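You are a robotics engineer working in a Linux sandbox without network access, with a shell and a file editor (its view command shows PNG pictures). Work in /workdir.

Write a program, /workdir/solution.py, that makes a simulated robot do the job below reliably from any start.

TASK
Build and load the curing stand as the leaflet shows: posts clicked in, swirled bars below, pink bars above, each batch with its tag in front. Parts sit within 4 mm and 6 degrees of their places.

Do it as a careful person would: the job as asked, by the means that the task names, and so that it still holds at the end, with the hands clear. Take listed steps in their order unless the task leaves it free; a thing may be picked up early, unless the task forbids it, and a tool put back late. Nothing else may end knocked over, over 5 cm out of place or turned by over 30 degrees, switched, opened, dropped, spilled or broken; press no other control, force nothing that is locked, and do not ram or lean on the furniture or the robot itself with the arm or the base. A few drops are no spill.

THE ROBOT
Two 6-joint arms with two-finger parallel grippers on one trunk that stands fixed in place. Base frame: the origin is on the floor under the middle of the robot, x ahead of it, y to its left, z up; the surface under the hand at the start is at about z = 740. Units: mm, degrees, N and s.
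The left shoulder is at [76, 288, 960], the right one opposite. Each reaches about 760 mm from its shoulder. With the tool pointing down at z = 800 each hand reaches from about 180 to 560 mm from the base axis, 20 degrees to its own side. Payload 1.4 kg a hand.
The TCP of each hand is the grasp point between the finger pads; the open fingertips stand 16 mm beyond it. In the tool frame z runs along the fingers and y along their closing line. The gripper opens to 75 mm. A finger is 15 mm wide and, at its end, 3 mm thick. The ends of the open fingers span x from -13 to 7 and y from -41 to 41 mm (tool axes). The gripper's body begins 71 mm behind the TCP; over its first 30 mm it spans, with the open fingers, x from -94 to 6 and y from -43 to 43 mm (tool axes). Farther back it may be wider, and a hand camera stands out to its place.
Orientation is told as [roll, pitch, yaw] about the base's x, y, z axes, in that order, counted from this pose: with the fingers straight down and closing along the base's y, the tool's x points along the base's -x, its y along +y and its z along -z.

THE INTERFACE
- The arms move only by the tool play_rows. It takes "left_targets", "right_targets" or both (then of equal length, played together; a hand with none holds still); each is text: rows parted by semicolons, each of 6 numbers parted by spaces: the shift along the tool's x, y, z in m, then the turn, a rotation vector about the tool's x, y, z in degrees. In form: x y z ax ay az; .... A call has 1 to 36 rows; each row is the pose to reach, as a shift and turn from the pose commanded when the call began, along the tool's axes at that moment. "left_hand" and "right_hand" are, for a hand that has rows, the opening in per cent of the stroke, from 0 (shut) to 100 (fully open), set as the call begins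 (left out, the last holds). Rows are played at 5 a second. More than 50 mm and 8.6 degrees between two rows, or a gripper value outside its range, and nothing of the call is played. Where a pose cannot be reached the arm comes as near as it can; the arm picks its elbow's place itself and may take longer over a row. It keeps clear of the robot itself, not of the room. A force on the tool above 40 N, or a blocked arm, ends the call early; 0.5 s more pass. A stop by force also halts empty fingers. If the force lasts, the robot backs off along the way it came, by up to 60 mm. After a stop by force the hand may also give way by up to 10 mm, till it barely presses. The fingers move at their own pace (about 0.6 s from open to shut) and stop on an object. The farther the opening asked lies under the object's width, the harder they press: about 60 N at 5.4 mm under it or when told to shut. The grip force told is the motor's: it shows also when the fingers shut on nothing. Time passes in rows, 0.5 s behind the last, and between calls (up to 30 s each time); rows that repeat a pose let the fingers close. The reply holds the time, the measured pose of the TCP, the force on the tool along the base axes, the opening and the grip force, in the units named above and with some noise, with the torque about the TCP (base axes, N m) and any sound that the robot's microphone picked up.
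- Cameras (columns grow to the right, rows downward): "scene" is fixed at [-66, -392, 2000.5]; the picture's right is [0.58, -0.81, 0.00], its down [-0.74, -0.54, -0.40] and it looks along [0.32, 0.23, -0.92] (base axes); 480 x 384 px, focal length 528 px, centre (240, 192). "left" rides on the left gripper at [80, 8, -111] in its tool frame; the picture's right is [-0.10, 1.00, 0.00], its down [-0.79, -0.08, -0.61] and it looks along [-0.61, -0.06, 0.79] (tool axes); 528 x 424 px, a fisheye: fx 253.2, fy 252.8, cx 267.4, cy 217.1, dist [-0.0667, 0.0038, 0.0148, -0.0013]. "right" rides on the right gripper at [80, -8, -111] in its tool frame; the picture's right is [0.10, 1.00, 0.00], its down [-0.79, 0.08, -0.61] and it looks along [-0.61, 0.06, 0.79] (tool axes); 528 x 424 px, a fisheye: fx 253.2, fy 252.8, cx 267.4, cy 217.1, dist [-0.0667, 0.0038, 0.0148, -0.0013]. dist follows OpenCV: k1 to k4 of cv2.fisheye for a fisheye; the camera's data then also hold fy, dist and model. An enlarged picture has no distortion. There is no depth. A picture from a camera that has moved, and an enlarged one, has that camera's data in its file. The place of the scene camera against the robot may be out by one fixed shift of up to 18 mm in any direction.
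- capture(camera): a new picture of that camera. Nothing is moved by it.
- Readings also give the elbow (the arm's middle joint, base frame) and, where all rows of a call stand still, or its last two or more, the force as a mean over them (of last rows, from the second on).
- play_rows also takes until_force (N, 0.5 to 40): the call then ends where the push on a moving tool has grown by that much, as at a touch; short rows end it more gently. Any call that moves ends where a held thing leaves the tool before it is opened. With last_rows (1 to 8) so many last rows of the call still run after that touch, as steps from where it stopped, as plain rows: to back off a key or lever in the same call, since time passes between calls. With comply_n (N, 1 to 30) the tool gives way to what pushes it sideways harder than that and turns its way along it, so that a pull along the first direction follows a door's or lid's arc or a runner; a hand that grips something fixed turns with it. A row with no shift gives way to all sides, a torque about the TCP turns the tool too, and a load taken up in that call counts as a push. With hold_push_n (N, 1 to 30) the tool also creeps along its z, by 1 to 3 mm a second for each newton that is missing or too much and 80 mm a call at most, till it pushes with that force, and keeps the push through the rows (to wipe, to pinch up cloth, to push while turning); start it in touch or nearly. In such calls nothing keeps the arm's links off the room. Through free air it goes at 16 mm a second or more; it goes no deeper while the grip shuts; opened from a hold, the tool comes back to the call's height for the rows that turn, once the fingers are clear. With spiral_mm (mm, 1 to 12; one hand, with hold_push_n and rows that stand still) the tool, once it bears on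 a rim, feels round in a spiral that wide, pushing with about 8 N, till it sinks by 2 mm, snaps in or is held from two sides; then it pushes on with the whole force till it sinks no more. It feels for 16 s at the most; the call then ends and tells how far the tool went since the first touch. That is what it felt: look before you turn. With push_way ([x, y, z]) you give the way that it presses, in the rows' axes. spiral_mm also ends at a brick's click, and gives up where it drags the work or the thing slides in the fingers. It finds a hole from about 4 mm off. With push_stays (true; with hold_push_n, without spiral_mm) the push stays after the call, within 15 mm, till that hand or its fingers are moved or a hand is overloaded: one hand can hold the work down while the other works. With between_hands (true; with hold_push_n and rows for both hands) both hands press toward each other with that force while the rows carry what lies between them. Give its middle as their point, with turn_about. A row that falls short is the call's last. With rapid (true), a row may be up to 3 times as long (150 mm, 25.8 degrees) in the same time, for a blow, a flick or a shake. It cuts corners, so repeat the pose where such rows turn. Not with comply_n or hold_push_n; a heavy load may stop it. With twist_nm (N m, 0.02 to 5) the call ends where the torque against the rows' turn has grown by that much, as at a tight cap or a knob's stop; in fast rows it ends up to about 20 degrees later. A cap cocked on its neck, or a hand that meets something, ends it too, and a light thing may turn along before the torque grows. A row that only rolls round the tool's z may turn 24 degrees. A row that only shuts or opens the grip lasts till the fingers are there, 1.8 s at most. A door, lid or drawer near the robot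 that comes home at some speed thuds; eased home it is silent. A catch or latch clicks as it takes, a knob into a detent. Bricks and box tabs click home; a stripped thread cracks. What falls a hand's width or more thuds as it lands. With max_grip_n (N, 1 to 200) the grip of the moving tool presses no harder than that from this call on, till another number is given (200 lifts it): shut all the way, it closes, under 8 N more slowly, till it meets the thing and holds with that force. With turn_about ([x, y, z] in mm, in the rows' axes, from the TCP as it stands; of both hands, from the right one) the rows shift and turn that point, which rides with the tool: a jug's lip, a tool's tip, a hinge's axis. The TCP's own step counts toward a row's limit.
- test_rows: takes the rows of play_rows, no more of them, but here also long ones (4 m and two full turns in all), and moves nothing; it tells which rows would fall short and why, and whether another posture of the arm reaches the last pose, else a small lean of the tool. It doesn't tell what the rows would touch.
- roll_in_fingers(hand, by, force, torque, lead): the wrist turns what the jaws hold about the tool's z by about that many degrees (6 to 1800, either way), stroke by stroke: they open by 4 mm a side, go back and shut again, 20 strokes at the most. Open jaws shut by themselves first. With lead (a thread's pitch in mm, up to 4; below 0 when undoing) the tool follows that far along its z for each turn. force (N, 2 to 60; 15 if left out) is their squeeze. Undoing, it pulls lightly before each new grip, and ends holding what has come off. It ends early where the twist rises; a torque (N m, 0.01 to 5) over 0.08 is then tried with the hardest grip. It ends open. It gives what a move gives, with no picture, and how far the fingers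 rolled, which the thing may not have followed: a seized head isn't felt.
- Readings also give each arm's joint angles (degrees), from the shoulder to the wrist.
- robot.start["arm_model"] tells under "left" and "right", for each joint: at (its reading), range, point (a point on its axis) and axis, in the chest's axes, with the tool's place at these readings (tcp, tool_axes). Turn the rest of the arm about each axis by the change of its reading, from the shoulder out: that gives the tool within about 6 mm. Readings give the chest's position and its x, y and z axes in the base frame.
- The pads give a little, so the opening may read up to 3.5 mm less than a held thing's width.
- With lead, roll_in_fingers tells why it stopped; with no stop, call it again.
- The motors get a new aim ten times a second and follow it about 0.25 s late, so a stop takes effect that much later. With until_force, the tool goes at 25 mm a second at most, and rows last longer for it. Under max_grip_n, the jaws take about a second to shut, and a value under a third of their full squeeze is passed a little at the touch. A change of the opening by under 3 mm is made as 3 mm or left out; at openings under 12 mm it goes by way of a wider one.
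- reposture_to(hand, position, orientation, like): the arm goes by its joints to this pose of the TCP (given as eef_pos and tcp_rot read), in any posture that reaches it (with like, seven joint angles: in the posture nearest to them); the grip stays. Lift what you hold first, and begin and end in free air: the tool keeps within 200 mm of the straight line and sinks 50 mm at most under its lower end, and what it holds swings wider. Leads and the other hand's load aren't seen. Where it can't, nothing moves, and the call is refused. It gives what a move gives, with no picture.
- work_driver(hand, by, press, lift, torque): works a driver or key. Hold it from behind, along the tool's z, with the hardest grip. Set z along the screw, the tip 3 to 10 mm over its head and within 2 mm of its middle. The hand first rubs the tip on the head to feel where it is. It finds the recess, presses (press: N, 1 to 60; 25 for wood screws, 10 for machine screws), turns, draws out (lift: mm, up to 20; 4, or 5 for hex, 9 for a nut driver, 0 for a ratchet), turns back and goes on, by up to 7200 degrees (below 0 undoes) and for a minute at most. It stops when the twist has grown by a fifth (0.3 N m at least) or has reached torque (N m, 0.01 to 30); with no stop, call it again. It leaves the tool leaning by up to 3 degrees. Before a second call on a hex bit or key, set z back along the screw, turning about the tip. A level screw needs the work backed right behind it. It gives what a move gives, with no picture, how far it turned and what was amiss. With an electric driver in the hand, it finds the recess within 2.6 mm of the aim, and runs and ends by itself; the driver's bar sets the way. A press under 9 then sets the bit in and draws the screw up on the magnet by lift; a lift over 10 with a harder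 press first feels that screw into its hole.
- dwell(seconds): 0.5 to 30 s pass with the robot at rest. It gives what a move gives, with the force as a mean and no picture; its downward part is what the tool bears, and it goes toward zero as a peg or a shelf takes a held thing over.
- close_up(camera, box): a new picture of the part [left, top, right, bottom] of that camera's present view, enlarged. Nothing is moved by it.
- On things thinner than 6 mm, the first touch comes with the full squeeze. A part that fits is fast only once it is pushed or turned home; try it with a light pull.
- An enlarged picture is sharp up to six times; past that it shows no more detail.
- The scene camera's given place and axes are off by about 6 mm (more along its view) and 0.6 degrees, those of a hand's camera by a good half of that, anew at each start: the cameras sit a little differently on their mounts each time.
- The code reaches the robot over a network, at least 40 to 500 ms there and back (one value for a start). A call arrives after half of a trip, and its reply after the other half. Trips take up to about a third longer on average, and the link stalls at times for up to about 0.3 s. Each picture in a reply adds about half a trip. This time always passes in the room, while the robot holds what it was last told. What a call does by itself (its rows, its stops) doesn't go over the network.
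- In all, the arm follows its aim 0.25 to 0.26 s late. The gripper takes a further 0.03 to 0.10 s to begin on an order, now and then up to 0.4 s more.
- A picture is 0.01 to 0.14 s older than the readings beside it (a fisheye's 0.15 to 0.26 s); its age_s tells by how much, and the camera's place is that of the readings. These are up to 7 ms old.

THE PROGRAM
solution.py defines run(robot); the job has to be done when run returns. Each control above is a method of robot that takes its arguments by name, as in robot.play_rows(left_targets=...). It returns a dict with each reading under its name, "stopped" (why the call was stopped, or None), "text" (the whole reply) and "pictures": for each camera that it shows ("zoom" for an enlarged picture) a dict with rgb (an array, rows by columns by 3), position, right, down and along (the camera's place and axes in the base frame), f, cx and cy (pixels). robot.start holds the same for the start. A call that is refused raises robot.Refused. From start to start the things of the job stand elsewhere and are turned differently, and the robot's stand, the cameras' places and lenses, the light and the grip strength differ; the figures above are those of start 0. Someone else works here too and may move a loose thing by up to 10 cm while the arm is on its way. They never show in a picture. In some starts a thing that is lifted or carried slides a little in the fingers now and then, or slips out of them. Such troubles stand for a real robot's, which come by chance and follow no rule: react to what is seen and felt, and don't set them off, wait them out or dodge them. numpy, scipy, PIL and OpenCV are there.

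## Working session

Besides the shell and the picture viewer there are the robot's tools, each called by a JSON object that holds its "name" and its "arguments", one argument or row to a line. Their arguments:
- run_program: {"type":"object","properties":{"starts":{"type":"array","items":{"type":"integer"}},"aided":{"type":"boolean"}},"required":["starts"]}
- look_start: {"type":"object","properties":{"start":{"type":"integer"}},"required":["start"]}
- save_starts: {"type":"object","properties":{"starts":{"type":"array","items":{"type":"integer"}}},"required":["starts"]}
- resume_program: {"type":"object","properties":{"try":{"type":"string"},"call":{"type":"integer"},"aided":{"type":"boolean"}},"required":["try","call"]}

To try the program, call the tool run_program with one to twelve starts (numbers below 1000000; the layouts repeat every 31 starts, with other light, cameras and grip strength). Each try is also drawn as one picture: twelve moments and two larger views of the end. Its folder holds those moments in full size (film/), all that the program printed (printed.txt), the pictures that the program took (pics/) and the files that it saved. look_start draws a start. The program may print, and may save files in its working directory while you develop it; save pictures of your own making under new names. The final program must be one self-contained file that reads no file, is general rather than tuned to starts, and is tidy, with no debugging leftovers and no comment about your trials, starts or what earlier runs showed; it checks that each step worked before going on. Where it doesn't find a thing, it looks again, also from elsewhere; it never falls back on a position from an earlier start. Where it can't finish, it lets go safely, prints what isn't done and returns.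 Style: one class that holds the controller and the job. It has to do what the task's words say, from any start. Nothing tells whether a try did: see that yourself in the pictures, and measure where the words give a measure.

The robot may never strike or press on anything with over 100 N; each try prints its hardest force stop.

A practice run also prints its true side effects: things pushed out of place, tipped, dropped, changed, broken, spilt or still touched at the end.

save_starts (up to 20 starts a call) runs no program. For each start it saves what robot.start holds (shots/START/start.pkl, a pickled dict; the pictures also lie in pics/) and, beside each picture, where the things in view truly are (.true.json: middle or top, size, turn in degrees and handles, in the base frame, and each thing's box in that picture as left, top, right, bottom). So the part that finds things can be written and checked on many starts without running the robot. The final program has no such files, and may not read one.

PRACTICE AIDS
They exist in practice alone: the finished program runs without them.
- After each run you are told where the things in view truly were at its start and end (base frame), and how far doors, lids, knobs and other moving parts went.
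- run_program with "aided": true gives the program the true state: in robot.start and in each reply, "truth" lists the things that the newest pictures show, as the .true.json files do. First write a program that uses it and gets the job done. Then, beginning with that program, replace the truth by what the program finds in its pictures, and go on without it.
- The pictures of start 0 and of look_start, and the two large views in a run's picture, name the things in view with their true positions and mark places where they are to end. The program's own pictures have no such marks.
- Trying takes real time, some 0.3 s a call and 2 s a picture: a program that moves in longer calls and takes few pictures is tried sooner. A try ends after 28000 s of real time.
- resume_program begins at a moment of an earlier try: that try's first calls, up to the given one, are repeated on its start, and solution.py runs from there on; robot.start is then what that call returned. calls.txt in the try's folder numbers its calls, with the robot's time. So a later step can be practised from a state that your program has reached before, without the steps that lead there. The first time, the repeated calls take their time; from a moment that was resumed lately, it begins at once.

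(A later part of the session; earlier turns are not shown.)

```bash
cd /workdir && cat parts/f_job.py
```

```text
    # ------------------------------------------------------------ planning a transfer

    def grasps(self, part, goal, awkward):
        """Ways to hold a part, the likeliest first; awkward ones are off its middle or by the fingertips.

        Each gives the hand, the part's turn at the pick and at the goal (it looks the same either way),
        the tool's pose in the part's frame, and how far the tool leans sideways at the pick."""
        def grasp(tilt, shift=(0, 0, 0)):
            R = tool_turn(0, tilt)
            return pose(np.array([0, 0, STYLES[part.kind].height]) + shift - R @ PAD, R)

        def bearing(hand, T):
            return np.degrees(np.arctan2(*(T[:3, 3] - shoulder(hand))[1::-1])) - heading(T)

        hands = sorted(SIDE, key=lambda hand: -SIDE[hand] * (part.T[1, 3] + goal[1, 3]))
        if part.kind == 'post':
            swings = (0, 25, -25, 50, -50)
            return [(hand, bearing(hand, part.T) + a, bearing(hand, goal) + b, grasp(tilt), 0)
                    for tilt, hand, b, a in product((43, 50) if awkward else (15, 22, 29, 36), hands, swings, swings)]
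        if part.kind == 'green shelf':
            return [(hand, 0, 0, grasp(tilt, (0, 48 * awkward * SIDE[hand], 0)), 0)
                    for tilt, hand in product((10, 5, 15, 0, 20, -5), hands)]
        if 'tag' in part.kind:
            return [(hand, 0, 0, grasp(tilt), lean) for lean, tilt, hand in
                    product((3, -3, 9, -9) if awkward else (0, 6, -6), (20, 25, 15, 30, 35, 40), hands)]
        shifts = ((0, 0, 9), (-20, 0, 9), (20, 0, 9)) if awkward else ((0, 0, 0),)
        return [(hand, flip, 0, grasp(tilt, shift), lean) for shift, lean, tilt, hand, flip in
                product(shifts, (0, 7, -7, 14, -14, 21, -21), (10, 20, 0, 28, -10, 35), hands, (0, 180))]

    def suits(self, plan, spare):
        """Whether the arm reaches both ends of a plan, and the fingers fit there, with that much to spare."""
        hand, style = plan.hand, STYLES[plan.part.kind]
        pick, place = plan.part.T @ plan.taking, plan.base.T @ plan.seat @ plan.grasp
        entry = plan.base.T @ self.mouth(plan.part.kind, plan.seat) @ plan.grasp
        if not all(self.reaches(hand, tool, margin + spare) for tool, margin in (
                (pick, 2), (place, 4), (entry, 3), (raised(pick, style.clear), -1), (raised(entry, 15), 1))):
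            return False
        itself, points = solids([(plan.part.T, BOXES[plan.part.kind])]), hand_points(plan.opening)
        return (all(gap(apply(raised(pick, z), points), itself) >= min(2.2 + spare / 3, 3.8, style.room) for z in (0, 10, 20))
                and all(self.clearance(hand, raised(T, z), hand_points(opening), plan.others) >= min(spare, style.room)
                        for T, opening in ((pick, plan.opening), (place, style.width + 8), (entry, style.width)) for z in (0, 15, 30)))

    def plan(self, parts, base, *seats):
        """A way to bring one of the parts to one of the seats on the base, with room to spare if there is any; else None."""
        demands = (8, False), (5, False), (2.5, False), (4, True), (2, True), (0.5, False), (0.5, True)
        for (spare, awkward), part, seat in product(demands, parts, seats):
            style, others = STYLES[part.kind], self.obstacles(part)
            for hand, turn, end_turn, grasp, lean in self.grasps(part, base.T @ seat, awkward):
                pad = apply(grasp, PAD)
                plan = Bag(hand=hand, part=part, base=base, seat=seat @ pose(R=rz(end_turn)), turn=pose(R=rz(turn)), grasp=grasp,
                           taking=pose(R=rz(turn)) @ pose(pad, rx(lean)) @ pose(-pad) @ grasp, spare=spare, others=others)
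                ends = part.T @ plan.taking, base.T @ plan.seat @ grasp
                if any(joint_margin(joints(hand, T)) < -12 for T in ends):
                    continue
                for plan.opening in style.width + np.array([16, 13, 10, 8, 20]):
                    if self.suits(plan, spare):
                        if self.route(hand, *(raised(T, style.depth + 10) for T in ends), self.loaded_hand(part.kind, inv(grasp)), others):
                            self.note('plan', part.kind, part.number, hand, 'turn', turn, end_turn, 'tilt', np.degrees(np.arcsin(grasp[0, 2])), 'lean', lean, 'at', pad, 'open', plan.opening, 'spare', spare)
                            return plan
                        break
        return None

    # ------------------------------------------------------------ taking and setting parts

    def follow(self, view, part):
        """Refits a part that stands where it was last seen; False if it is not there."""
        if part.number < len(self.marks):
            return view.support.get(part.kind, 0) > 0.7
        fits = []
        for wide in (1, 3):
            T, support = self.fit([view], part, part.T, STYLES[part.kind].spread * wide)
            self.note('follow', part.kind, part.number, offset(part.T, T), support)
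            fits.append((support - 0.02 * (wide - 1), T))
            if support > 0.8:
                break
        support, T = max(fits, key=lambda fit: fit[0])
        if support > PROOF[part.kind]:
            self.set_at(part, part.base, T)
        return support > PROOF[part.kind]

    def approach(self, plan):
        """Looks at the part from just above it; False if the plan no longer suits what is seen."""
        hand, part, style = plan.hand, plan.part, STYLES[plan.part.kind]
        self.travel(hand, raised(part.T @ plan.taking, style.clear), plan.opening)
        view = self.look(hand)
        if not self.follow(view, part):
            raise Trouble('the %s is not where it was' % part.kind, part)
        for other in self.parts:
            if other is not part and other.T is not None and other.base is self.table and np.linalg.norm(offset(other.T, part.T)[:3]) < 90:
                self.follow(view, other)
        plan.others = self.obstacles(part)
        return np.linalg.norm(offset(view.tool, raised(part.T @ plan.taking, style.clear))[:3]) < 12 and self.suits(plan, 0.6 * min(plan.spare, 5))

    def check_grip(self, view, part):
        """Refits the held part, which as a rule can only have slid down, else more widely."""
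        play = STYLES[part.kind].play
        for spread in (play, np.maximum(3 * play, (4, 0, 0, 0, 6, 0))):
            T, support = self.fit([view], part, view.tool @ part.grip, spread, apply(view.tool, PAD))
            self.note('grip', part.kind, offset(view.tool @ part.grip, T), support)
            if support > 0.6:
                part.grip = inv(view.tool) @ T
                return

    def sight(self, view, part, base):
        """Measures the held part and its base in one view; gives the base's pose as the tool's readings would have it."""
        view.tool = self.true_pose(part.hand)
        self.check_grip(view, part)
        if base is self.table:
            return base.T
        under = self.fit([view], base, base.T, (1.5, 1.5, 2, 0.3, 0.3, 0.3))[0]
        if STYLES[part.kind].narrow:
            close = self.enlarged(view, self.foot(part))
            T, support = self.fit([close], part, view.tool @ part.grip, STYLES[part.kind].play.clip(0, 0.3), apply(view.tool, PAD))
            u0 = under
            under, s2 = self.fit([close], base, under, (0.3, 0.3, 0.03, 0.01, 0.01, 0.02))
            self.note('close', offset(view.tool @ part.grip, T), support, offset(u0, under)[:3], s2, offset(base.T, u0)[:3])
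            self.zoomed(close, part, T, base, under)
            part.grip = inv(view.tool) @ T
        return under

    def zoomed(self, *a):
        pass

    def foot(self, part):
        return apply(self.true_pose(part.hand) @ part.grip, (0, 0, -STYLES[part.kind].foot))

    def take(self, plan):
        hand, part, style, aside = plan.hand, plan.part, STYLES[plan.part.kind], np.zeros(3)

        def pick(height=0.0):
            return raised(part.T @ plan.taking, height)

        for _ in range(3):
            self.trim(hand, pose(aside) @ pick(style.clear), 1.5 * GRASP_SLACK)
            self.glide(hand, [pose(aside) @ pick()], 15)
            miss, across = offset(pick(), self.true_pose(hand)), unit(pick()[:3, 1] * [1, 1, 0])
            if miss[2] < 9:
                break
            self.note('BLOCKED', miss)
            aside = across * np.clip((aside - 0.6 * miss[:3]) @ across, -3, 3)
            self.glide(hand, [pose(aside) @ pick(style.clear)], 15)
        else:
            raise Trouble('the fingers do not pass the %s' % part.kind, part)
        self.trim(hand, pick(), GRASP_SLACK, pulses=5)
        self.note('at grasp', offset(pick(), self.true_pose(hand)))
        step = offset(inv(plan.taking) @ plan.turn, inv(self.true_pose(hand)) @ part.T @ plan.turn) * [1, 0, 1, 0, 1, 0]
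        self.set_fingers(hand, 0, style.force)
        self.note('closed', self.opening(hand), self.reply[hand + '_grip_force'])
        if not style.width - 5 < self.opening(hand) < style.width + 2:
            self.set_fingers(hand, plan.opening)
            self.glide(hand, [pick(style.clear)], 15)
            raise Trouble('the fingers missed the %s' % part.kind, part)
        plan.source, from_table = pick(), part.base is self.table
        part.hand, part.grip, part.base, part.done = hand, nudged(inv(plan.grasp), step), None, False
        if part.kind == 'swirled bar':
            view = self.look(hand)
            if from_table:
                self.find_foot(view, part)
            self.learn_stripes(view, part)
        self.glide(hand, [raised(plan.source, style.depth + 10)], 8)

    def hover(self, part, mouth):
        """The tool's pose from which the shoulder alone would swing the held part down to a pose."""
        return self.swung(part.hand, mouth @ inv(part.grip), HOVER)

    @staticmethod
    def mouth(kind, seat):
        """Where a part enters its seat; a post leans, so that the hole's rim guides the edge of its peg."""
        style = STYLES[kind]
        if kind == 'post':
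            return seat @ pose((-POST_SHORT, 0, 0), ry(POST_LEAN)) @ pose((0, 0, style.foot))
        return pose((BAR_AHEAD * ('bar' in kind), 0, style.depth)) @ seat

    def line_up(self, part, base, mouth, slack):
        """Steers the held part, by sight, over the mouth of its seat."""
        hand = part.hand
        for k in range(6):
            view = self.look(hand)
            if base is not self.table and view.support.get(base.kind, 0) < 0.5:
                raise Trouble('the %s is not where it was' % base.kind, base)
            hover = self.hover(part, self.sight(view, part, base) @ mouth)
            tip = apply(part.grip, (0, 0, -STYLES[part.kind].foot))
            miss = self.misses(hand, self.read_pose(hand, hover), tip, True)[0]
            self.note('miss', miss)
            if k and (np.abs(miss) < 1.3 * slack).all():
                return
            if np.linalg.norm(miss * [1, 1, 0.5, 2, 2, 2]) > 12:
                self.travel(hand, raised(hover, 6))
            else:
                self.trim(hand, hover, slack, tip, True)

    def miss(self, part, T):
        """How far the held part is from a pose by the readings."""
        return offset(T, self.true_pose(part.hand) @ part.grip)

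    def land(self, part, base, mouth):
        """Swings the lined-up part down and says whether it has entered.

        Resting on the rim it is at a known height, which shows how far its distance from the camera was misjudged."""
        hand, before = part.hand, np.inf
        for _ in range(3):
            self.swing(hand, min(-7 - self.miss(part, base.T @ mouth)[2], -5))
            view = self.capture(hand)
            under = self.sight(view, part, base)
            miss = self.miss(part, under @ mouth)
            flex = miss[2] - self.miss(part, base.T @ mouth)[2]
            self.note('in', self.miss(part, base.T @ mouth), 'seen', miss, self.reply[hand + '_wrist_force'])
            if miss[2] < -3:
                return np.abs(miss[3:5]).max() < 5
            if flex > (0.8 if STYLES[part.kind].narrow else 1.6) or before - 0.7 < miss[2] < 1:
                ray = self.foot(part) - (view.tool @ view.mount)[:3, 3]
                if STYLES[part.kind].narrow and miss[2] < 7:
                    part.grip = inv(view.tool) @ pose(-ray * miss[2] / ray[2]) @ view.tool @ part.grip
                break
            before = miss[2]
        return False

    def feel_in(self, post, place):
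        """Lands the leaning post, slides it on till its peg catches in the hole and rights it; says whether it has sunk in."""
        hand = post.hand
        for _ in range(3):
            height = self.foot(post)[2] - place[2, 3]
            if height < 0.3:
                break
            self.swing(hand, -4 - height)
        q, start, ahead = self.angles(hand), self.foot(post), place[:3, 0]
        way = unit(ahead @ self.misses(hand, self.reading(hand), apply(post.grip, (0, 0, -PEG_DOWN)), False)[1][:3, 3:5])
        leads = [friction(q) * np.r_[0, 1, 0, way + 1.2 * rock * way[::-1] * [1, -1], 0] for rock in (0, 1, 1, -1, -1, 0)]
        for force in (1.0, 1.5, 2.0, 2.5, 3.0):
            self.play(hand, [self.aim_for(hand, q, lead, force * ahead - [0, 0, 3]) for lead in leads])
            self.note('slid', force, apply(inv(place), start), (self.foot(post) - start) @ place[:3, :3])
            if (self.foot(post) - start) @ ahead > 2.5:
                break
        upright = pose(self.foot(post) + [0, 0, PEG_DOWN - 3], place[:3, :3])
        self.glide(hand, [upright @ inv(post.grip)], 2.5, push=0.5 * ahead - [0, 0, 5])
        miss = self.miss(post, self.sight(self.capture(hand), post, self.bottom) @ inv(self.bottom.T) @ place)
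        self.note('in', self.miss(post, place), 'seen', miss, self.reply[hand + '_wrist_force'])
        return miss[2] < PEG_DOWN - 4 and np.linalg.norm(miss[:2]) < 5

    def click_home(self, post, place):
        """Presses a post that stands in its hole, ever harder, till it clicks."""
        hand = post.hand
        self.glide(hand, [place @ inv(post.grip)], 6)
        self.note('down', self.miss(post, place), self.reply[hand + '_wrist_force'])
        q, force = self.angles(hand), 0
        for more in (10, 17, 21, 25, 29, 33):
            pressed = self.press(hand, q, np.r_[np.linspace(force, more, 4)[1:], more, more])
            force, clicked = more, 'snap' in self.reply['text']
            self.note('press', force, self.miss(post, place), self.reply[hand + '_wrist_force'], clicked)
            if clicked or not pressed:
                break
        if pressed:
            self.press(hand, self.angles(hand), np.linspace(force, 0, 6)[1:])
        return clicked

    def put(self, part, base, seat):
        """Lands the held part lightly on its seat, time and again and ever farther from the middle, until it goes in."""
        hand, style, mouth = part.hand, STYLES[part.kind], self.mouth(part.kind, seat)
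        self.travel(hand, raised(self.hover(part, base.T @ mouth), 6))
        for aside in SEARCH * style.stride:
            self.line_up(part, base, pose((*aside, 0)) @ mouth, style.slack)
            if part.kind == 'post':
                if self.feel_in(part, base.T @ seat) and self.click_home(part, base.T @ seat):
                    return
            elif self.land(part, base, mouth) and self.lower(part, base, seat):
                return
            height = self.miss(part, base.T @ mouth)[2]
            if height < -4 or part.kind == 'post':
                self.glide(hand, [raised(self.true_pose(hand), HOVER + 4 - height)], 10)
            else:
                self.swing(hand, max(HOVER + 2 - height, 5))
        raise Trouble('the %s does not go in' % part.kind)

    def stand(self, part, seat):
        """Holds the part plumb and just clear of the table, since it would spring over if let go under a push."""
        hand = part.hand
        self.travel(hand, raised(self.hover(part, self.table.T @ seat), 6))
        for _ in range(8):
            self.line_up(part, self.table, seat, np.array([3, 3, 2.5, 0.6, 0.6, 3]))
            for _ in range(5):
                height = self.miss(part, self.table.T @ seat)[2]
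                if height < 2.2 or not self.pulse(hand, self.shoulder_turn(hand, self.angles(hand), 1.5 - min(height, 3.5))):
                    break
            place = self.sight(self.look(hand), part, self.table) @ seat
            miss = self.miss(part, place)
            self.note('in', miss, 'seen', miss, self.reply[hand + '_wrist_force'])
            if 0.4 < miss[2] < 3 and abs(miss[3:] @ place[:3, 1]) < 1.2:
                return
            self.swing(hand, 4)

    def lower(self, part, base, seat):
        """Lowers a part that has entered its seat and says whether it has reached the bottom."""
        hand = part.hand
        for beyond in (2, 7):
            self.glide(hand, [raised(base.T @ seat, -beyond) @ inv(part.grip)], 6)
            self.note('down', self.miss(part, base.T @ seat), self.reply[hand + '_wrist_force'])
            if self.miss(part, base.T @ seat)[2] < 1.5:
                break
        miss = self.miss(part, self.sight(self.capture(hand), part, base) @ seat)
        self.note('seen', miss)
        return self.sits(part.kind, miss)

    @staticmethod
    def sits(kind, miss):
        """Whether a part that misses its seat by so much is down in it at every corner."""
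        rise = miss[2] + np.radians(np.abs(miss[3:5])) @ BOXES[kind][:, 1, 1::-1].max(0)
        return rise < 3.5 and np.linalg.norm(miss[:2]) < 4 and np.abs(miss[3:]).max() < 5

    def let_go(self, part, base, seat):
        """Opens the fingers, draws back and sees whether the part sits in its place."""
        hand, style = part.hand, STYLES[part.kind]
        if base is self.table:
            T = inv(base.T) @ self.true_pose(hand) @ part.grip
            seat = pose((*T[:2, 3], seat[2, 3]), rz(heading(T)))
        part.hand = part.stripes = None
        self.set_in(part, base, seat)
        self.set_fingers(hand, style.width + (16 if base is self.table else 9))
        if part is self.green:
            self.doubt(part, 5 * LYING, afresh=True)
        self.doubt(self.bottom, LYING)
        self.glide(hand, [raised(self.true_pose(hand), style.clear)], 12)
        view = self.look(hand)
        if part.kind != 'post':
            self.check_seat(view, part)
        part.done = base is not self.table

    def check_seat(self, view, part):
        """Raises Trouble unless the part is seen in its seat; another pose has to fit clearly better to be believed."""
        fits = [self.fit([view], part, part.T, spread) for spread in ((1, 1, 0.5, 0.5, 1, 1), (2, 2, 4, 4, 4, 3))]
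        T, support = max(fits, key=lambda fit: fit[1] + 0.2 * self.sits(part.kind, offset(part.T, fit[0])))
        self.note('result', part.kind, offset(part.T, T), support)
        if support < PROOF[part.kind] - 0.1:
            raise Trouble('the %s is not seen in its place' % part.kind, part)
        if not self.sits(part.kind, offset(part.T, T)):
            self.set_at(part, part.base, T)
            raise Trouble('the %s sits badly' % part.kind)

    def transfer(self, planner):
        """Carries out what the planner proposes, asking it anew where a close look shows things otherwise."""
        if not self.held(self.task.hand):
            for k in range(5):
                plan = planner()
                if plan is None:
                    raise Trouble('no arm reaches')
                self.task = plan
                if k == 0:
                    self.checkpoint(plan.part.kind.replace(' ', '_'))
                if self.approach(plan):
                    break
            self.take(plan)
        part, base, seat = self.task.part, self.task.base, self.task.seat
        if base is self.table:
            self.stand(part, seat)
        else:
            self.put(part, base, seat)
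        self.let_go(part, base, seat)

    # ------------------------------------------------------------ the leaflet's steps

    def next_bar(self, shelf, kind):
        """Fills the pockets from the far end; a pocket beyond the first arm's reach is served by way of a nearer one."""
        seats, bars = [pose((0, y, POCKET_FLOOR + BAR[2])) for y in POCKETS], self.of_kind(kind)
        loose = sorted((bar for bar in bars if not bar.done), key=lambda bar: (bar.base is not shelf, bar.T[0, 3]))
        filled = {np.abs(POCKETS - bar.seat[1, 3]).argmin(): bar for bar in bars if bar.done}
        side = 1 if kind == BATCH['left'] else -1
        empty = sorted((k for k in range(6) if k not in filled), key=lambda k: side * k)
        passing = [bar for k, bar in filled.items() if side * k > side * empty[0]]
        plan = self.plan(passing + loose, shelf, seats[empty[0]])
        for k in empty[1:]:
            plan = plan or self.plan(loose, shelf, seats[k])
        return plan

    def next_post(self):
        posts = self.of_kind('post')
        x, y = HOLES[sum(post.done for post in posts)]
        loose = sorted((post for post in posts if not post.done), key=lambda post: (post.base is self.rack, -y * post.T[1, 3]))
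        return self.plan(loose, self.bottom, pose((x, y, SHELF_TOP)))

    def aside(self, tag):
        """A plan to stand a tag on the table: where the swirled bars were, or else beyond the pink ones."""
        def spots(xs, ys, yaws):
            return [pose((x, self.bottom.T[1, 3] + y, TABLE + TAG[2]), rz(yaw)) for y, x, yaw in product(ys, xs, yaws)]

        obstacles, room = self.obstacles(tag), lattice((-30, -42, 0), (50, 42, 30), 10)
        beyond = sorted(spots(range(280, 460, 20), range(-370, -330, 5), (0,)), key=lambda T: -gap(apply(T, room), obstacles, 40.0))
        return self.plan([tag], self.table, *(inv(self.table.T) @ T for T in spots((260, 300), (235, 260), (70, 0)) + beyond[:4]))

    def fill(self, kind, planner, finished=lambda part: part.done):
        troubles = 0
        while not all(finished(part) for part in self.parts if part.kind == kind):
            try:
                self.transfer(planner)
            except Trouble as trouble:
                self.note('TROUBLE', trouble)
                self.checkpoint('trouble')
                troubles += 1
                if troubles > 5:
                    raise
                self.recover(trouble.missing)

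    def recover(self, missing):
        """Draws the working hand up, and looks for what has gone missing."""
        hand = self.task.hand
        self.glide(hand, [raised(self.true_pose(hand), np.clip(900 - self.true_pose(hand)[2, 3], 20, 50))], 12)
        if missing is None:
            self.look(hand)
        elif missing.number < len(self.marks):
            self.refind_mark(missing, hand)
        else:
            self.refind_part(missing, hand)

    def give_up(self):
        """Sets what is held down where it came from, and takes the hands away."""
        hand, part = self.task.hand, self.held(self.task.hand)
        if part:
            with suppress(Trouble):
                self.travel(hand, raised(self.task.source, STYLES[part.kind].depth + 10))
                self.glide(hand, [self.task.source], 8)
            part.hand = None
            self.set_fingers(hand, STYLES[part.kind].width + 12)
            self.glide(hand, [raised(self.true_pose(hand), STYLES[part.kind].clear)], 12)
        self.rest()

    def rest(self):
        for hand in SIDE:
            self.travel(hand, REST[hand])

    def checkpoint(self, name):
        pass

    def build(self):
        bottom, green, slot = self.bottom, self.green, pose((SLOT_X, 0, SLOT_FLOOR + TAG[2]))
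        swirl_tag, rose_tag = self.of_kind('swirl tag'), self.of_kind('rose tag')
        self.fill('swirled bar', lambda: self.next_bar(bottom, 'swirled bar'))
        self.fill('swirl tag', lambda: self.plan(swirl_tag, bottom, slot))
        # The built stand bars the way to the rack, so the rose tag waits on the table for its turn.
        self.fill('rose tag', lambda: self.aside(rose_tag[0]), lambda tag: tag.base is not self.rack)
        self.fill('post', self.next_post)
        self.fill('green shelf', lambda: self.plan([green], bottom, pose((0, 0, SHELF_TOP + POST_BODY))))
        self.fill('pink bar', lambda: self.next_bar(green, 'pink bar'))
        self.fill('rose tag', lambda: self.plan(rose_tag, green, slot))
        self.rest()

    def work(self):
        try:
            self.survey()
            self.build()
        except (Trouble, self.robot.Refused) as trouble:
            self.note('GIVEUP', trouble)
            undone = Counter(PARTS) - Counter(part.kind for part in self.parts if part.done)
            print('Stopped because %s. Not in place: %s.' % (trouble, ', '.join('%s (%d)' % item for item in undone.items()) or 'nothing'))
            with suppress(Trouble, self.robot.Refused):
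                self.give_up()
        else:
            print('The stand is built and loaded.')


def run(robot):
    Job(robot).work()
```

```bash
cd /workdir && cat parts/a_geometry.py parts/b_models.py
```

```text
"""Builds and loads the soap curing stand in the leaflet's order.

The hand cameras fit outline models of the parts.  A Kalman filter learns from these fits how far
each arm truly is from its readings, and every part is steered to its seat by sight.
Units are mm, degrees and N; poses are 4 x 4 matrices in the base frame.
"""
import re
from collections import Counter
from contextlib import suppress
from functools import lru_cache
from itertools import islice, product
from types import SimpleNamespace as Bag

import cv2
import numpy as np
from scipy.spatial.transform import Rotation

TABLE = 740.0
SIDE = {'left': 1, 'right': -1}
DOWN = np.diag([-1.0, 1.0, -1.0])
JOINT_LOW, JOINT_HIGH = np.array([-120, -60, 21, -86, -84, -115]), np.array([120, 110, 165, 86, 84, 115])


# ---------------------------------------------------------------- poses and arm geometry

def rx(a):
    c, s = np.cos(np.radians(a)), np.sin(np.radians(a))
    return np.array([[1, 0, 0], [0, c, -s], [0, s, c]])


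def ry(a):
    c, s = np.cos(np.radians(a)), np.sin(np.radians(a))
    return np.array([[c, 0, s], [0, 1, 0], [-s, 0, c]])


def rz(a):
    c, s = np.cos(np.radians(a)), np.sin(np.radians(a))
    return np.array([[c, -s, 0], [s, c, 0], [0, 0, 1]])


def pose(p=(0, 0, 0), R=np.eye(3)):
    T = np.eye(4)
    T[:3, :3], T[:3, 3] = R, p
    return T


def inv(T):
    return pose(-T[:3, :3].T @ T[:3, 3], T[:3, :3].T)


def apply(T, points):
    return np.asarray(points, float) @ T[:3, :3].T + T[:3, 3]


def nudged(T, step):
    """T shifted, and turned about its own origin, by a step given in the outer frame's axes."""
    return pose(T[:3, 3] + step[:3], Rotation.from_rotvec(step[3:], degrees=True).as_matrix() @ T[:3, :3])


def offset(A, B):
    """The step that nudges A to B."""
    return np.r_[B[:3, 3] - A[:3, 3], Rotation.from_matrix(B[:3, :3] @ A[:3, :3].T).as_rotvec(degrees=True)]


def riding(arm):
    """The matrix that turns a body's step into the step of a point at arm from its origin."""
    rows = np.eye(6)
    rows[:3, 3:] = np.radians(np.cross(arm, np.eye(3)))
    return rows


def raised(T, height):
    return pose((0, 0, height)) @ T


def heading(T):
    return np.degrees(np.arctan2(T[1, 0], T[0, 0]))


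def unit(v):
    return v / (np.linalg.norm(v, axis=-1, keepdims=True) + 1e-12)


def tool_turn(yaw=0.0, tilt=0.0):
    """Fingers down, then swung ahead by tilt about their closing line, then turned by yaw."""
    return rz(yaw) @ ry(-tilt) @ DOWN


def shoulder(hand):
    return np.array([60.0, 300.0 * SIDE[hand], 960.0])


def chain(hand, q):
    """The tool's pose and the Jacobian (mm and degrees per degree) at the six joint angles q."""
    A = rz(q[0])
    B = A @ ry(q[1])
    C = B @ ry(q[2] - 90)
    D = C @ ry(q[3] - 90)
    R = D @ rx(q[4]) @ rz(q[5]) @ DOWN
    links = [shoulder(hand), A @ [20, 0, 0], B @ [0, 0, 264], C @ [245, 0, 60], D @ [0, 0, -74], np.zeros(3)]
    points = np.cumsum(links, 0)
    tcp = points[-1] + R @ [44, 0, 166.3]
    axes = np.array([A[:, 2], A[:, 1], A[:, 1], A[:, 1], D[:, 0], -R[:, 2]])
    return pose(tcp, R), np.c_[np.radians(np.cross(axes, tcp - points)), axes].T


def joints(hand, T, least_bend=0.0):
    """The joint angles that bring the tool to T, or as near as an arm with that bend at the elbow comes."""
    R = T[:3, :3]
    wrist = T[:3, 3] - R @ [44, 0, 166.3] - shoulder(hand)
    swing = np.degrees(np.arctan2(wrist[1], wrist[0]))
    M = rz(-swing) @ R @ DOWN
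    pitch = np.degrees(np.arctan2(M[0, 2], M[2, 2]))
    v = rz(-swing) @ wrist + ry(pitch) @ [0, 0, 74] - [20, 0, 0]
    upper, fore = 264.0, np.hypot(245, 60)
    bend = np.arccos(np.clip((v[0] ** 2 + v[2] ** 2 - upper ** 2 - fore ** 2) / (2 * upper * fore), -1, 1))
    bend = max(bend, np.radians(least_bend))
    lift = np.degrees(np.arctan2(v[0], v[2]) - np.arctan2(fore * np.sin(bend), upper + fore * np.cos(bend)))
    elbow = np.degrees(bend + np.arctan2(60, 245))
    return np.array([swing, lift, elbow, pitch + 180 - lift - elbow,
                     np.degrees(np.arcsin(-M[1, 2])), np.degrees(np.arctan2(M[1, 0], M[1, 1]))])


def friction(q):
    """Degrees by which each joint trails its command; the shoulder's share grows with its load."""
    reach = 20 + 264 * np.sin(np.radians(q[1])) + 252 * np.sin(np.radians(q[1] + q[2] - 14))
    return np.array([0.45, 0.25 + 0.0026 * reach, 0.9, 0.78, 0.68, 0.68])


def joint_margin(q):
    """Degrees left to the nearest end of a joint's useful range; a nearly straight elbow counts threefold."""
    return min(((q - JOINT_LOW) / [1, 1, 3, 1, 1, 1]).min(), (JOINT_HIGH - q).min())


# ---------------------------------------------------------------- shapes of the parts

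# Colour weights under which an outline is a step down from inside to outside; ANY takes every step.
WOOD, DARK_WOOD, PINK = (1.2, 0.3, -1.0), (1.0, -0.9, -0.6), (1.0, -2.0, 1.0)
BRIGHT, DARK, ANY = (0.4, 0.4, 0.2), (-0.4, -0.4, -0.2), (0.0, 0.0, 0.0)

# A shelf's origin is under the middle of its frame; y runs along it and the tag holder is at -x.
SHELF_TOP, POCKET_FLOOR = 17.0, 8.0
POCKETS = 48.0 * (np.arange(6) - 2.5)
HOLES = [(44.0 * i, 156.0 * j) for i in (1, -1) for j in (1, -1)]
SLOT_X, SLOT_FLOOR = -65.5, 5.0
# Bars, tags and the rack have their origin in the middle; half sizes:
BAR, TAG, RACK = np.array([41.5, 14.0, 30.0]), np.array([1.5, 25.0, 18.0]), np.array([20.0, 170.0, 9.0])
RACK_POSTS, RACK_TAGS = (-75.0, -25.0, 25.0, 75.0), (-135.0, 135.0)
# A post's origin is the middle of its lower shoulder.
POST_RADIUS, POST_BODY, PEG_RADIUS, TIP_RADIUS, PEG_UP, PEG_DOWN = 8.0, 86.0, 4.0, 3.4, 23.5, 11.0


def inside(points, T, boxes, grow=0.0):
    """Which points lie in one of the boxes of a body at T."""
    local = apply(inv(T), points)[:, None]
    return ((local > boxes[:, 0] - grow) & (local < boxes[:, 1] + grow)).all(2).any(1)


def solids(bodies):
    """The boxes of bodies, each given as (pose, boxes), by their middles, axes and half sizes."""
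    rows = [(apply(T, (low + high) / 2), T[:3, :3], (high - low) / 2) for T, boxes in bodies for low, high in boxes]
    return tuple(map(np.array, zip(*rows)))


def gap(points, obstacles, enough=20.0):
    """How far the points stay from the solids; below zero inside one."""
    middles, axes, halves = obstacles
    span = np.einsum('nij,nj->ni', np.abs(axes), halves) + enough
    near = ((middles + span > points.min(0)) & (middles - span < points.max(0))).all(1)
    if not near.any():
        return enough
    points = points[points[:, 2] < (middles + span)[near, 2].max()]
    beyond = np.abs((points - middles[near, None]) @ axes[near]) - halves[near, None]
    return np.maximum(np.maximum(beyond[..., 0], beyond[..., 1]), beyond[..., 2]).min(initial=enough)


def lattice(low, high, step):
    axes = [np.linspace(a, b, int(np.ceil((b - a) / step)) + 1) for a, b in zip(low, high)]
    return np.stack(np.meshgrid(*axes, indexing='ij'), -1).reshape(-1, 3)


def skin(low, high, step):
    points = lattice(low, high, step)
    return points[(np.isclose(points, low) | np.isclose(points, high)).any(1)]


def line(a, b, outward, colour, step=4.0):
    """Outline samples, a row each: point, tangent, outward direction, colour weights."""
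    a, b = np.array(a, float), np.array(b, float)
    n = max(1, round(np.linalg.norm(b - a) / step))
    points = a + ((np.arange(n) + 0.5) / n)[:, None] * (b - a)
    return np.c_[points, np.tile(np.r_[unit(b - a), outward, colour], (n, 1))]


def arc(centre, radius, angles, sense, colour):
    out = np.c_[np.cos(np.radians(angles)), np.sin(np.radians(angles)), 0 * angles]
    return np.c_[centre + radius * out, np.cross([0, 0, 1], out), sense * out, np.tile(colour, (len(out), 1))]


def shelf_outline(green):
    top, rows = SHELF_TOP, []
    for s in (-1, 1):
        rows += [line((57, 2 * s, top), (57, 168 * s, top), (1, 0, 0), WOOD),
                 line((-57, 36 * s, top), (-57, 168 * s, top), (-1, 0, 0), WOOD),
                 line((-72, 33 * s, top), (-59, 33 * s, top), (0, s, 0), WOOD),
                 line((-74, 0, top), (-74, 31 * s, top), (-1, 0, 0), WOOD),
                 line((SLOT_X + 2.15 * s, -24, top), (SLOT_X + 2.15 * s, 24, top), (-s, 0, 0), WOOD)]
        for a, b in ((-54, -34), (34, 54)) if green else ((-54, 54),):
            rows.append(line((a, 170 * s, top), (b, 170 * s, top), (0, s, 0), WOOD))
        if not green:
            rows.append(line((-41, 136 * s, top), (41, 136 * s, top), (0, -s, 0), WOOD))
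        for y in POCKETS:
            rows.append(line((44 * s, y - 13, top), (44 * s, y + 13, top), (-s, 0, 0), WOOD))
            rows += [line((23 * s + 6 * t, y - 10, 8), (23 * s + 6 * t, y + 10, 8), (t, 0, 0), WOOD) for t in (-1, 1)]
        for k, (a, b) in product(range(-2, 3), ((-41, -33), (-12, 12), (33, 41))):
            rows.append(line((a, 48 * k + 8 * s, 16.7), (b, 48 * k + 8 * s, 16.7), (0, s, 0), WOOD))
    rows += [arc((x, y, top), 4.8 if green else 4.4, np.arange(0.0, 360, 20), -1, WOOD) for x, y in HOLES]
    return np.vstack(rows)


def box_outline(half, eye, colour, crease, step, inset):
    """The edges of a box that show from eye, inset for their rounding; a crease steps down from the top to the side."""
    rows = []
    for along, si, sj in product(range(3), (-1, 1), (-1, 1)):
        i, j = [k for k in range(3) if k != along]
        ni, nj, t = si * np.eye(3)[i], sj * np.eye(3)[j], np.eye(3)[along]
        middle = (ni + nj) * (half - inset)
        facing = unit(eye - middle) @ np.c_[ni, nj]
        spacing = step / max(np.linalg.norm(np.cross(t, unit(eye - middle))), 0.15)
        ends = middle - t * max(half[along] - 2, 0.5), middle + t * max(half[along] - 2, 0.5)
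        if facing.min() < 0 < facing.max():
            rows.append(line(*ends, ni + nj, colour, spacing))
        elif facing.min() > 0.1 and crease is not None and j == 2:
            rows.append(line(*ends, ni - nj, crease, spacing))
    return np.vstack(rows)


def post_outline(eye):
    """Both shoulders, the sides, the flat end of the lower peg and the round end of the upper one."""
    toward, ball = np.degrees(np.arctan2(eye[1], eye[0])), np.array([0, 0, POST_BODY + PEG_UP - TIP_RADIUS])
    rows = [arc((0, 0, z), radius, toward + np.arange(-60.0, 61, 10), 1, ANY) for z, radius in ((0, POST_RADIUS), (-PEG_DOWN, PEG_RADIUS))]
    for s in (-1, 1):
        rows.append(arc((0, 0, POST_BODY), POST_RADIUS, toward + s * np.arange(130.0, 149, 3), 1, DARK))
        for radius, a, b in ((POST_RADIUS, 2, POST_BODY - 2), (PEG_RADIUS, -PEG_DOWN, -PEG_DOWN + 5), (TIP_RADIUS, POST_BODY + 6, ball[2])):
            out = rz(toward + s * np.degrees(np.arccos(min(1.0, radius / np.hypot(*eye[:2])))))[:, 0]
            rows.append(line(radius * out + [0, 0, a], radius * out + [0, 0, b], out, ANY, 2.5))
    facing = rz(toward) @ ry(np.degrees(np.arccos(unit(eye - ball)[2])))
    return np.vstack(rows + [placed(pose(ball, facing), arc(0, TIP_RADIUS, np.arange(120.0, 241, 7.5), 1, DARK))])


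def finger_outline(opening):
    rows, y = [], opening / 2
    for s in (-1, 1):
        rows += [line((6.0, s * (y + 2.45), 12), (6.3, s * (y + 6.5), -12), (0, s, 0), DARK, 1.5),
                 line((7.0, s * (y + 9.5), -22), (7.0, s * (y + 17.9), -42), (0, s, 0), DARK, 2),
                 line((-14.6, s * y, 6), (-30.4, s * y, -18), (0, -s, 0), DARK, 1.5),
                 line((4.4, s * (y + 0.7), 16), (4.4, s * (y + 2.0), 16), (0, 0, 1), DARK, 0.25)]
    return np.vstack(rows)


def hand_boxes(opening):
    """The gripper and its camera as boxes (low corner, high corner) in the tool frame."""
    steps = ((16, 0, -16, 4.5), (0, -16, -28, 7), (-16, -38, -45, 16), (-38, -50, -65, 22), (-50, -70, -94, 22))
    boxes = [((back, min(s * opening / 2, s * (opening / 2 + thick)), rear),
              (7, max(s * opening / 2, s * (opening / 2 + thick)), front))
             for front, rear, back, thick in steps for s in (-1, 1)]
    return np.array(boxes + [((-94, -45, -220), (7, 45, -60))], float)


@lru_cache(maxsize=64)
def hand_points(opening):
    """Points on the skin of the gripper, its camera and the wrist, in the tool frame."""
    points = [skin((-94, -45, -100), (7, 45, -66), 15), skin((-80, -36, -230), (-8, 36, -110), 40),
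              skin((66, -24, -130), (98, 24, -101), 13), skin((10, -15, -140), (60, 15, -110), 15)]
    for z, s in product((16, 8, 0, -10, -20, -30, -40, -50, -58), (-1, 1)):
        back = np.interp(-z, (-16, 38, 53, 58), (-9, -45, -70, -94))
        thick = np.interp(-z, (-16, 14, 50), (2.5, 6.8, 24.5))
        points += [lattice((back, s * y, z), (4.5 if z > 12 else 7, s * y, z), 10) for y in (opening / 2, opening / 2 + thick)]
    return np.vstack(points)


PAD = np.array([-5.0, 0.0, 6.0])        # the middle of the finger pads in the tool frame
# The trunk and the shoulders, which the arms keep out of by their readings.
ROBOT = solids([(np.eye(4), np.array([((-300, -440, 0), (165, 440, 857)), ((-50, 230, 856), (126, 370, 1060)),
                                      ((-50, -370, 856), (126, -230, 1060))], float))])
SHELF_BOXES = np.array(
    [((50.5 * s - 6.5, -136, 0), (50.5 * s + 6.5, 136, 17)) for s in (-1, 1)]
    + [((-57, 153 * s - 17, 0), (57, 153 * s + 17, 17)) for s in (-1, 1)]
    + [((23 * s - 6, -136, 0), (23 * s + 6, 136, 8)) for s in (-1, 1)]
    + [((-44, 48 * k - 8, 8), (44, 48 * k + 8, 16.7)) for k in range(-2, 3)] + [((-74, -33, 0), (-57, 33, 17))], float)
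SHELF_OUTLINE = {'bottom shelf': shelf_outline(False), 'green shelf': shelf_outline(True)}
BOXES = {'bottom shelf': SHELF_BOXES, 'green shelf': SHELF_BOXES, 'rack': np.array([(-RACK, RACK)]),
         'swirled bar': np.array([(-BAR, BAR)]), 'pink bar': np.array([(-BAR, BAR)]),
         'swirl tag': np.array([(-TAG, TAG)]), 'rose tag': np.array([(-TAG, TAG)]),
         'post': np.array([((-7, -7, 0), (7, 7, POST_BODY)), ((-3, -3, -PEG_DOWN), (3, 3, POST_BODY + PEG_UP))], float)}


def outline(kind, eye):
    """The outline samples of a part as seen from eye, both in the part's own frame."""
    if kind in SHELF_OUTLINE:
        return SHELF_OUTLINE[kind]
    if kind == 'post':
        return post_outline(eye)
    return box_outline(BOXES[kind][0, 1], eye, *{
        'rack': (DARK_WOOD, None, 4, 0.15), 'pink bar': (PINK, BRIGHT, 3, 0.25), 'swirled bar': (ANY, ANY, 3, 0.3),
        'rose tag': (PINK, None, 2, 0.15), 'swirl tag': (ANY, None, 2, 0.15)}[kind])


def crosses(points, eye, boxes, grow, start=0.0):
    """Which sight lines from the points to the eye run through a box, from start mm along them on."""
    way = eye - points
    length = np.linalg.norm(way, axis=1)
    way = way / length[:, None]
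    way[np.abs(way) < 1e-9] = 1e-9
    hit = np.zeros(len(points), bool)
    for low, high in boxes:
        a, b = (low - grow - points) / way, (high + grow - points) / way
        enter, leave = np.minimum(a, b).max(1), np.maximum(a, b).min(1)
        hit |= (enter < leave) & (leave > start) & (enter < length)
    return hit


# ---------------------------------------------------------------- pictures

def project(lens, X):
    """Pixels of points given in the camera's frame."""
    x, y, z = X[..., 0], X[..., 1], X[..., 2]
    if lens.get('model') == 'fisheye':
        radius = np.hypot(x, y) + 1e-9
        angle = np.arctan2(radius, z)
        scale = angle * np.polyval(np.r_[lens['dist'][::-1], 1.0], angle ** 2) / radius
    else:
        scale = 1 / np.maximum(z, 1e-3)
    return np.stack([lens['cx'] + lens['f'] * x * scale, lens['cy'] + lens.get('fy', lens['f']) * y * scale], -1) - 0.5


def sample(image, pixels):
    pixels = np.clip(pixels, -1, 2000).astype(np.float32)
    return cv2.remap(image, pixels[..., 0], pixels[..., 1], cv2.INTER_LINEAR, borderMode=cv2.BORDER_REPLICATE)


def pixels_of(view, points):
    return project(view.lens, apply(inv(view.tool @ view.mount), points))


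def in_picture(view, points):
    X = apply(inv(view.tool @ view.mount), points)
    uv = project(view.lens, X)
    height, width = view.image.shape[:2]
    return (uv > 3).all(1) & (uv < [width - 4, height - 4]).all(1) & (unit(X)[:, 2] > np.cos(np.radians(61)))


def edge_steps(view, rows, reach):
    """Scans across each outline sample (base frame), reach pixels either way at every half pixel.

    Returns the colour steps met, and how each sample's place on its scan changes with its place in space."""
    X = rows[:, :3]
    uv = pixels_of(view, X)
    slope = np.stack([pixels_of(view, X + d) - uv for d in 0.01 * np.eye(3)], 1) / 0.01
    tangent = unit(np.einsum('nk,nkp->np', rows[:, 3:6], slope))
    normal = np.c_[-tangent[:, 1], tangent[:, 0]]
    normal *= np.where(np.einsum('nk,nkp,np->n', rows[:, 6:9], slope, normal) < 0, -1, 1)[:, None]
    across = uv[:, None] + np.arange(-reach - 1, reach + 1.01, 0.5)[None, :, None] * normal[:, None]
    profile = sum(sample(view.image, across + k * tangent[:, None]) for k in (-1, 0, 1)) / 3
    drop, colour = profile[:, :-2] - profile[:, 2:], rows[:, 9:12]
    any_step = np.sqrt((drop ** 2).mean(2) + 1.5 * (drop[..., 0] - drop[..., 2]) ** 2)
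    steps = np.where(colour.any(1)[:, None], np.einsum('nsc,nc->ns', drop, colour), any_step)
    return steps, np.einsum('nkp,np->nk', slope, normal)


def peaks(steps):
    inner = steps[:, 1:-1]
    return np.where((inner >= steps[:, :-2]) & (inner >= steps[:, 2:]), np.maximum(inner, 0), 0)


def nearest_edges(steps):
    """How many pixels each sample lies outside its edge, and a weight for that finding."""
    peak, n = peaks(steps), np.arange(len(steps))
    reach = (peak.shape[1] - 1) / 4
    s = np.linspace(-reach, reach, peak.shape[1])
    best = np.argmax(np.sqrt(peak) * np.exp(-0.4 * (s / reach) ** 2), 1)
    before, here, after = (steps[n, best + k] for k in range(3))
    error = -s[best] - 0.5 * np.clip(0.5 * (before - after) / np.minimum(before - 2 * here + after, -1e-6), -1, 1)
    return error, np.clip((peak[n, best] - 3) / 6, 0, 1) / (1 + (3 * error / reach) ** 2)


def consensus(steps, J, cov):
    """The change, of those that cov allows, which lays most samples on edges; J gives pixels per change."""
    steps, J = steps[::len(J) // 300 + 1], J[::len(J) // 300 + 1]
    peak = peaks(steps)
    peak = np.pad(peak / (peak + 10), ((0, 0), (8, 8))).astype(np.float32)
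    chance, root, n = np.random.default_rng(0), np.linalg.cholesky(cov), np.arange(len(J))
    best = np.zeros((1, len(cov)))
    for scale, blur, count in ((1.5, 5, 1500), (0.5, 4, 60), (0.25, 3, 40), (0.1, 2, 30), (0.04, 1.5, 20)):
        s = np.arange(-12, 13)
        merit = np.max([np.roll(peak, k, 1) * w for k, w in zip(s, np.exp(-0.5 * (s / blur) ** 2))], 0)
        trials = np.r_[best, best.repeat(count, 0) + scale * chance.standard_normal((count * len(best), len(cov)))]
        place = np.clip(np.round(2 * trials @ (J @ root).T).astype(int) + peak.shape[1] // 2, 0, peak.shape[1] - 1)
        score = merit[n, place].mean(1) - 0.002 * (trials ** 2).sum(1)
        best = trials[np.argsort(-score)[:16]]
    return root @ best[0]


def improvement(steps, J, prior, so_far):
    """One robust Gauss-Newton step, and the covariance that it leaves."""
    error, weight = nearest_edges(steps)
    cov = np.linalg.inv(prior + J.T @ (J * weight[:, None]))
    return -cov @ (prior @ so_far + J.T @ (weight * error)), cov


def borne_out(steps):
    """How well each sample has an edge within about a pixel, from 0 to 1."""
    peak = peaks(steps)
    s = (np.arange(peak.shape[1]) - peak.shape[1] // 2) / 2
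    return (np.clip((peak - 3) / 6, 0, 1) * np.clip(2 - np.abs(s), 0, 1)).max(1)


def lever(points, origin, gradient):
    """The gradient with respect to a step (shift and turn) of the body that carries the points."""
    return np.c_[gradient, np.radians(np.cross(points - origin, gradient))]


def placed(T, rows):
    R = T[:3, :3].T
    return np.c_[apply(T, rows[:, :3]), rows[:, 3:6] @ R, rows[:, 6:9] @ R, rows[:, 9:]]


def softened(rgb):
    return cv2.GaussianBlur(rgb.astype(np.float32), (0, 0), 0.6)


def white_balance(rgb):
    """The gains under which the grey of table and floor reads 128."""
    dots = softened(rgb)[::4, ::4].reshape(-1, 3)
    dots = dots[(dots.mean(1) > 75) & (dots.max(1) < 250)]
    grey = np.median(dots, 0)
    for _ in range(3):
        tint = np.ptp(np.log(np.maximum(dots, 1) / grey), axis=1)
        grey = np.median(dots[tint < np.median(tint)], 0)
    return (128 / grey).astype(np.float32)


def unlike_table(colours):
    """From 0 for the table's plain grey to 1 for what is coloured, dark or white."""
    light = colours.mean(-1)
    return np.clip(np.max([np.ptp(colours, axis=-1) / (0.12 * light.clip(20)) - 0.5, (85 - light) / 20, (light - 185) / 20], 0), 0, 1)


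def soap_kind(colours):
    """Which soap has a top face of these colours, if any."""
    if len(colours) < 20:
        return None
    if (colours @ PINK > 0.07 * colours.mean(1)).mean() > 0.7:
        return 'pink bar'
    if (colours @ [1, 0, -1] > 20).mean() > 0.35 and colours.mean(1).std() > 18:
        return 'swirled bar'
    return None
```

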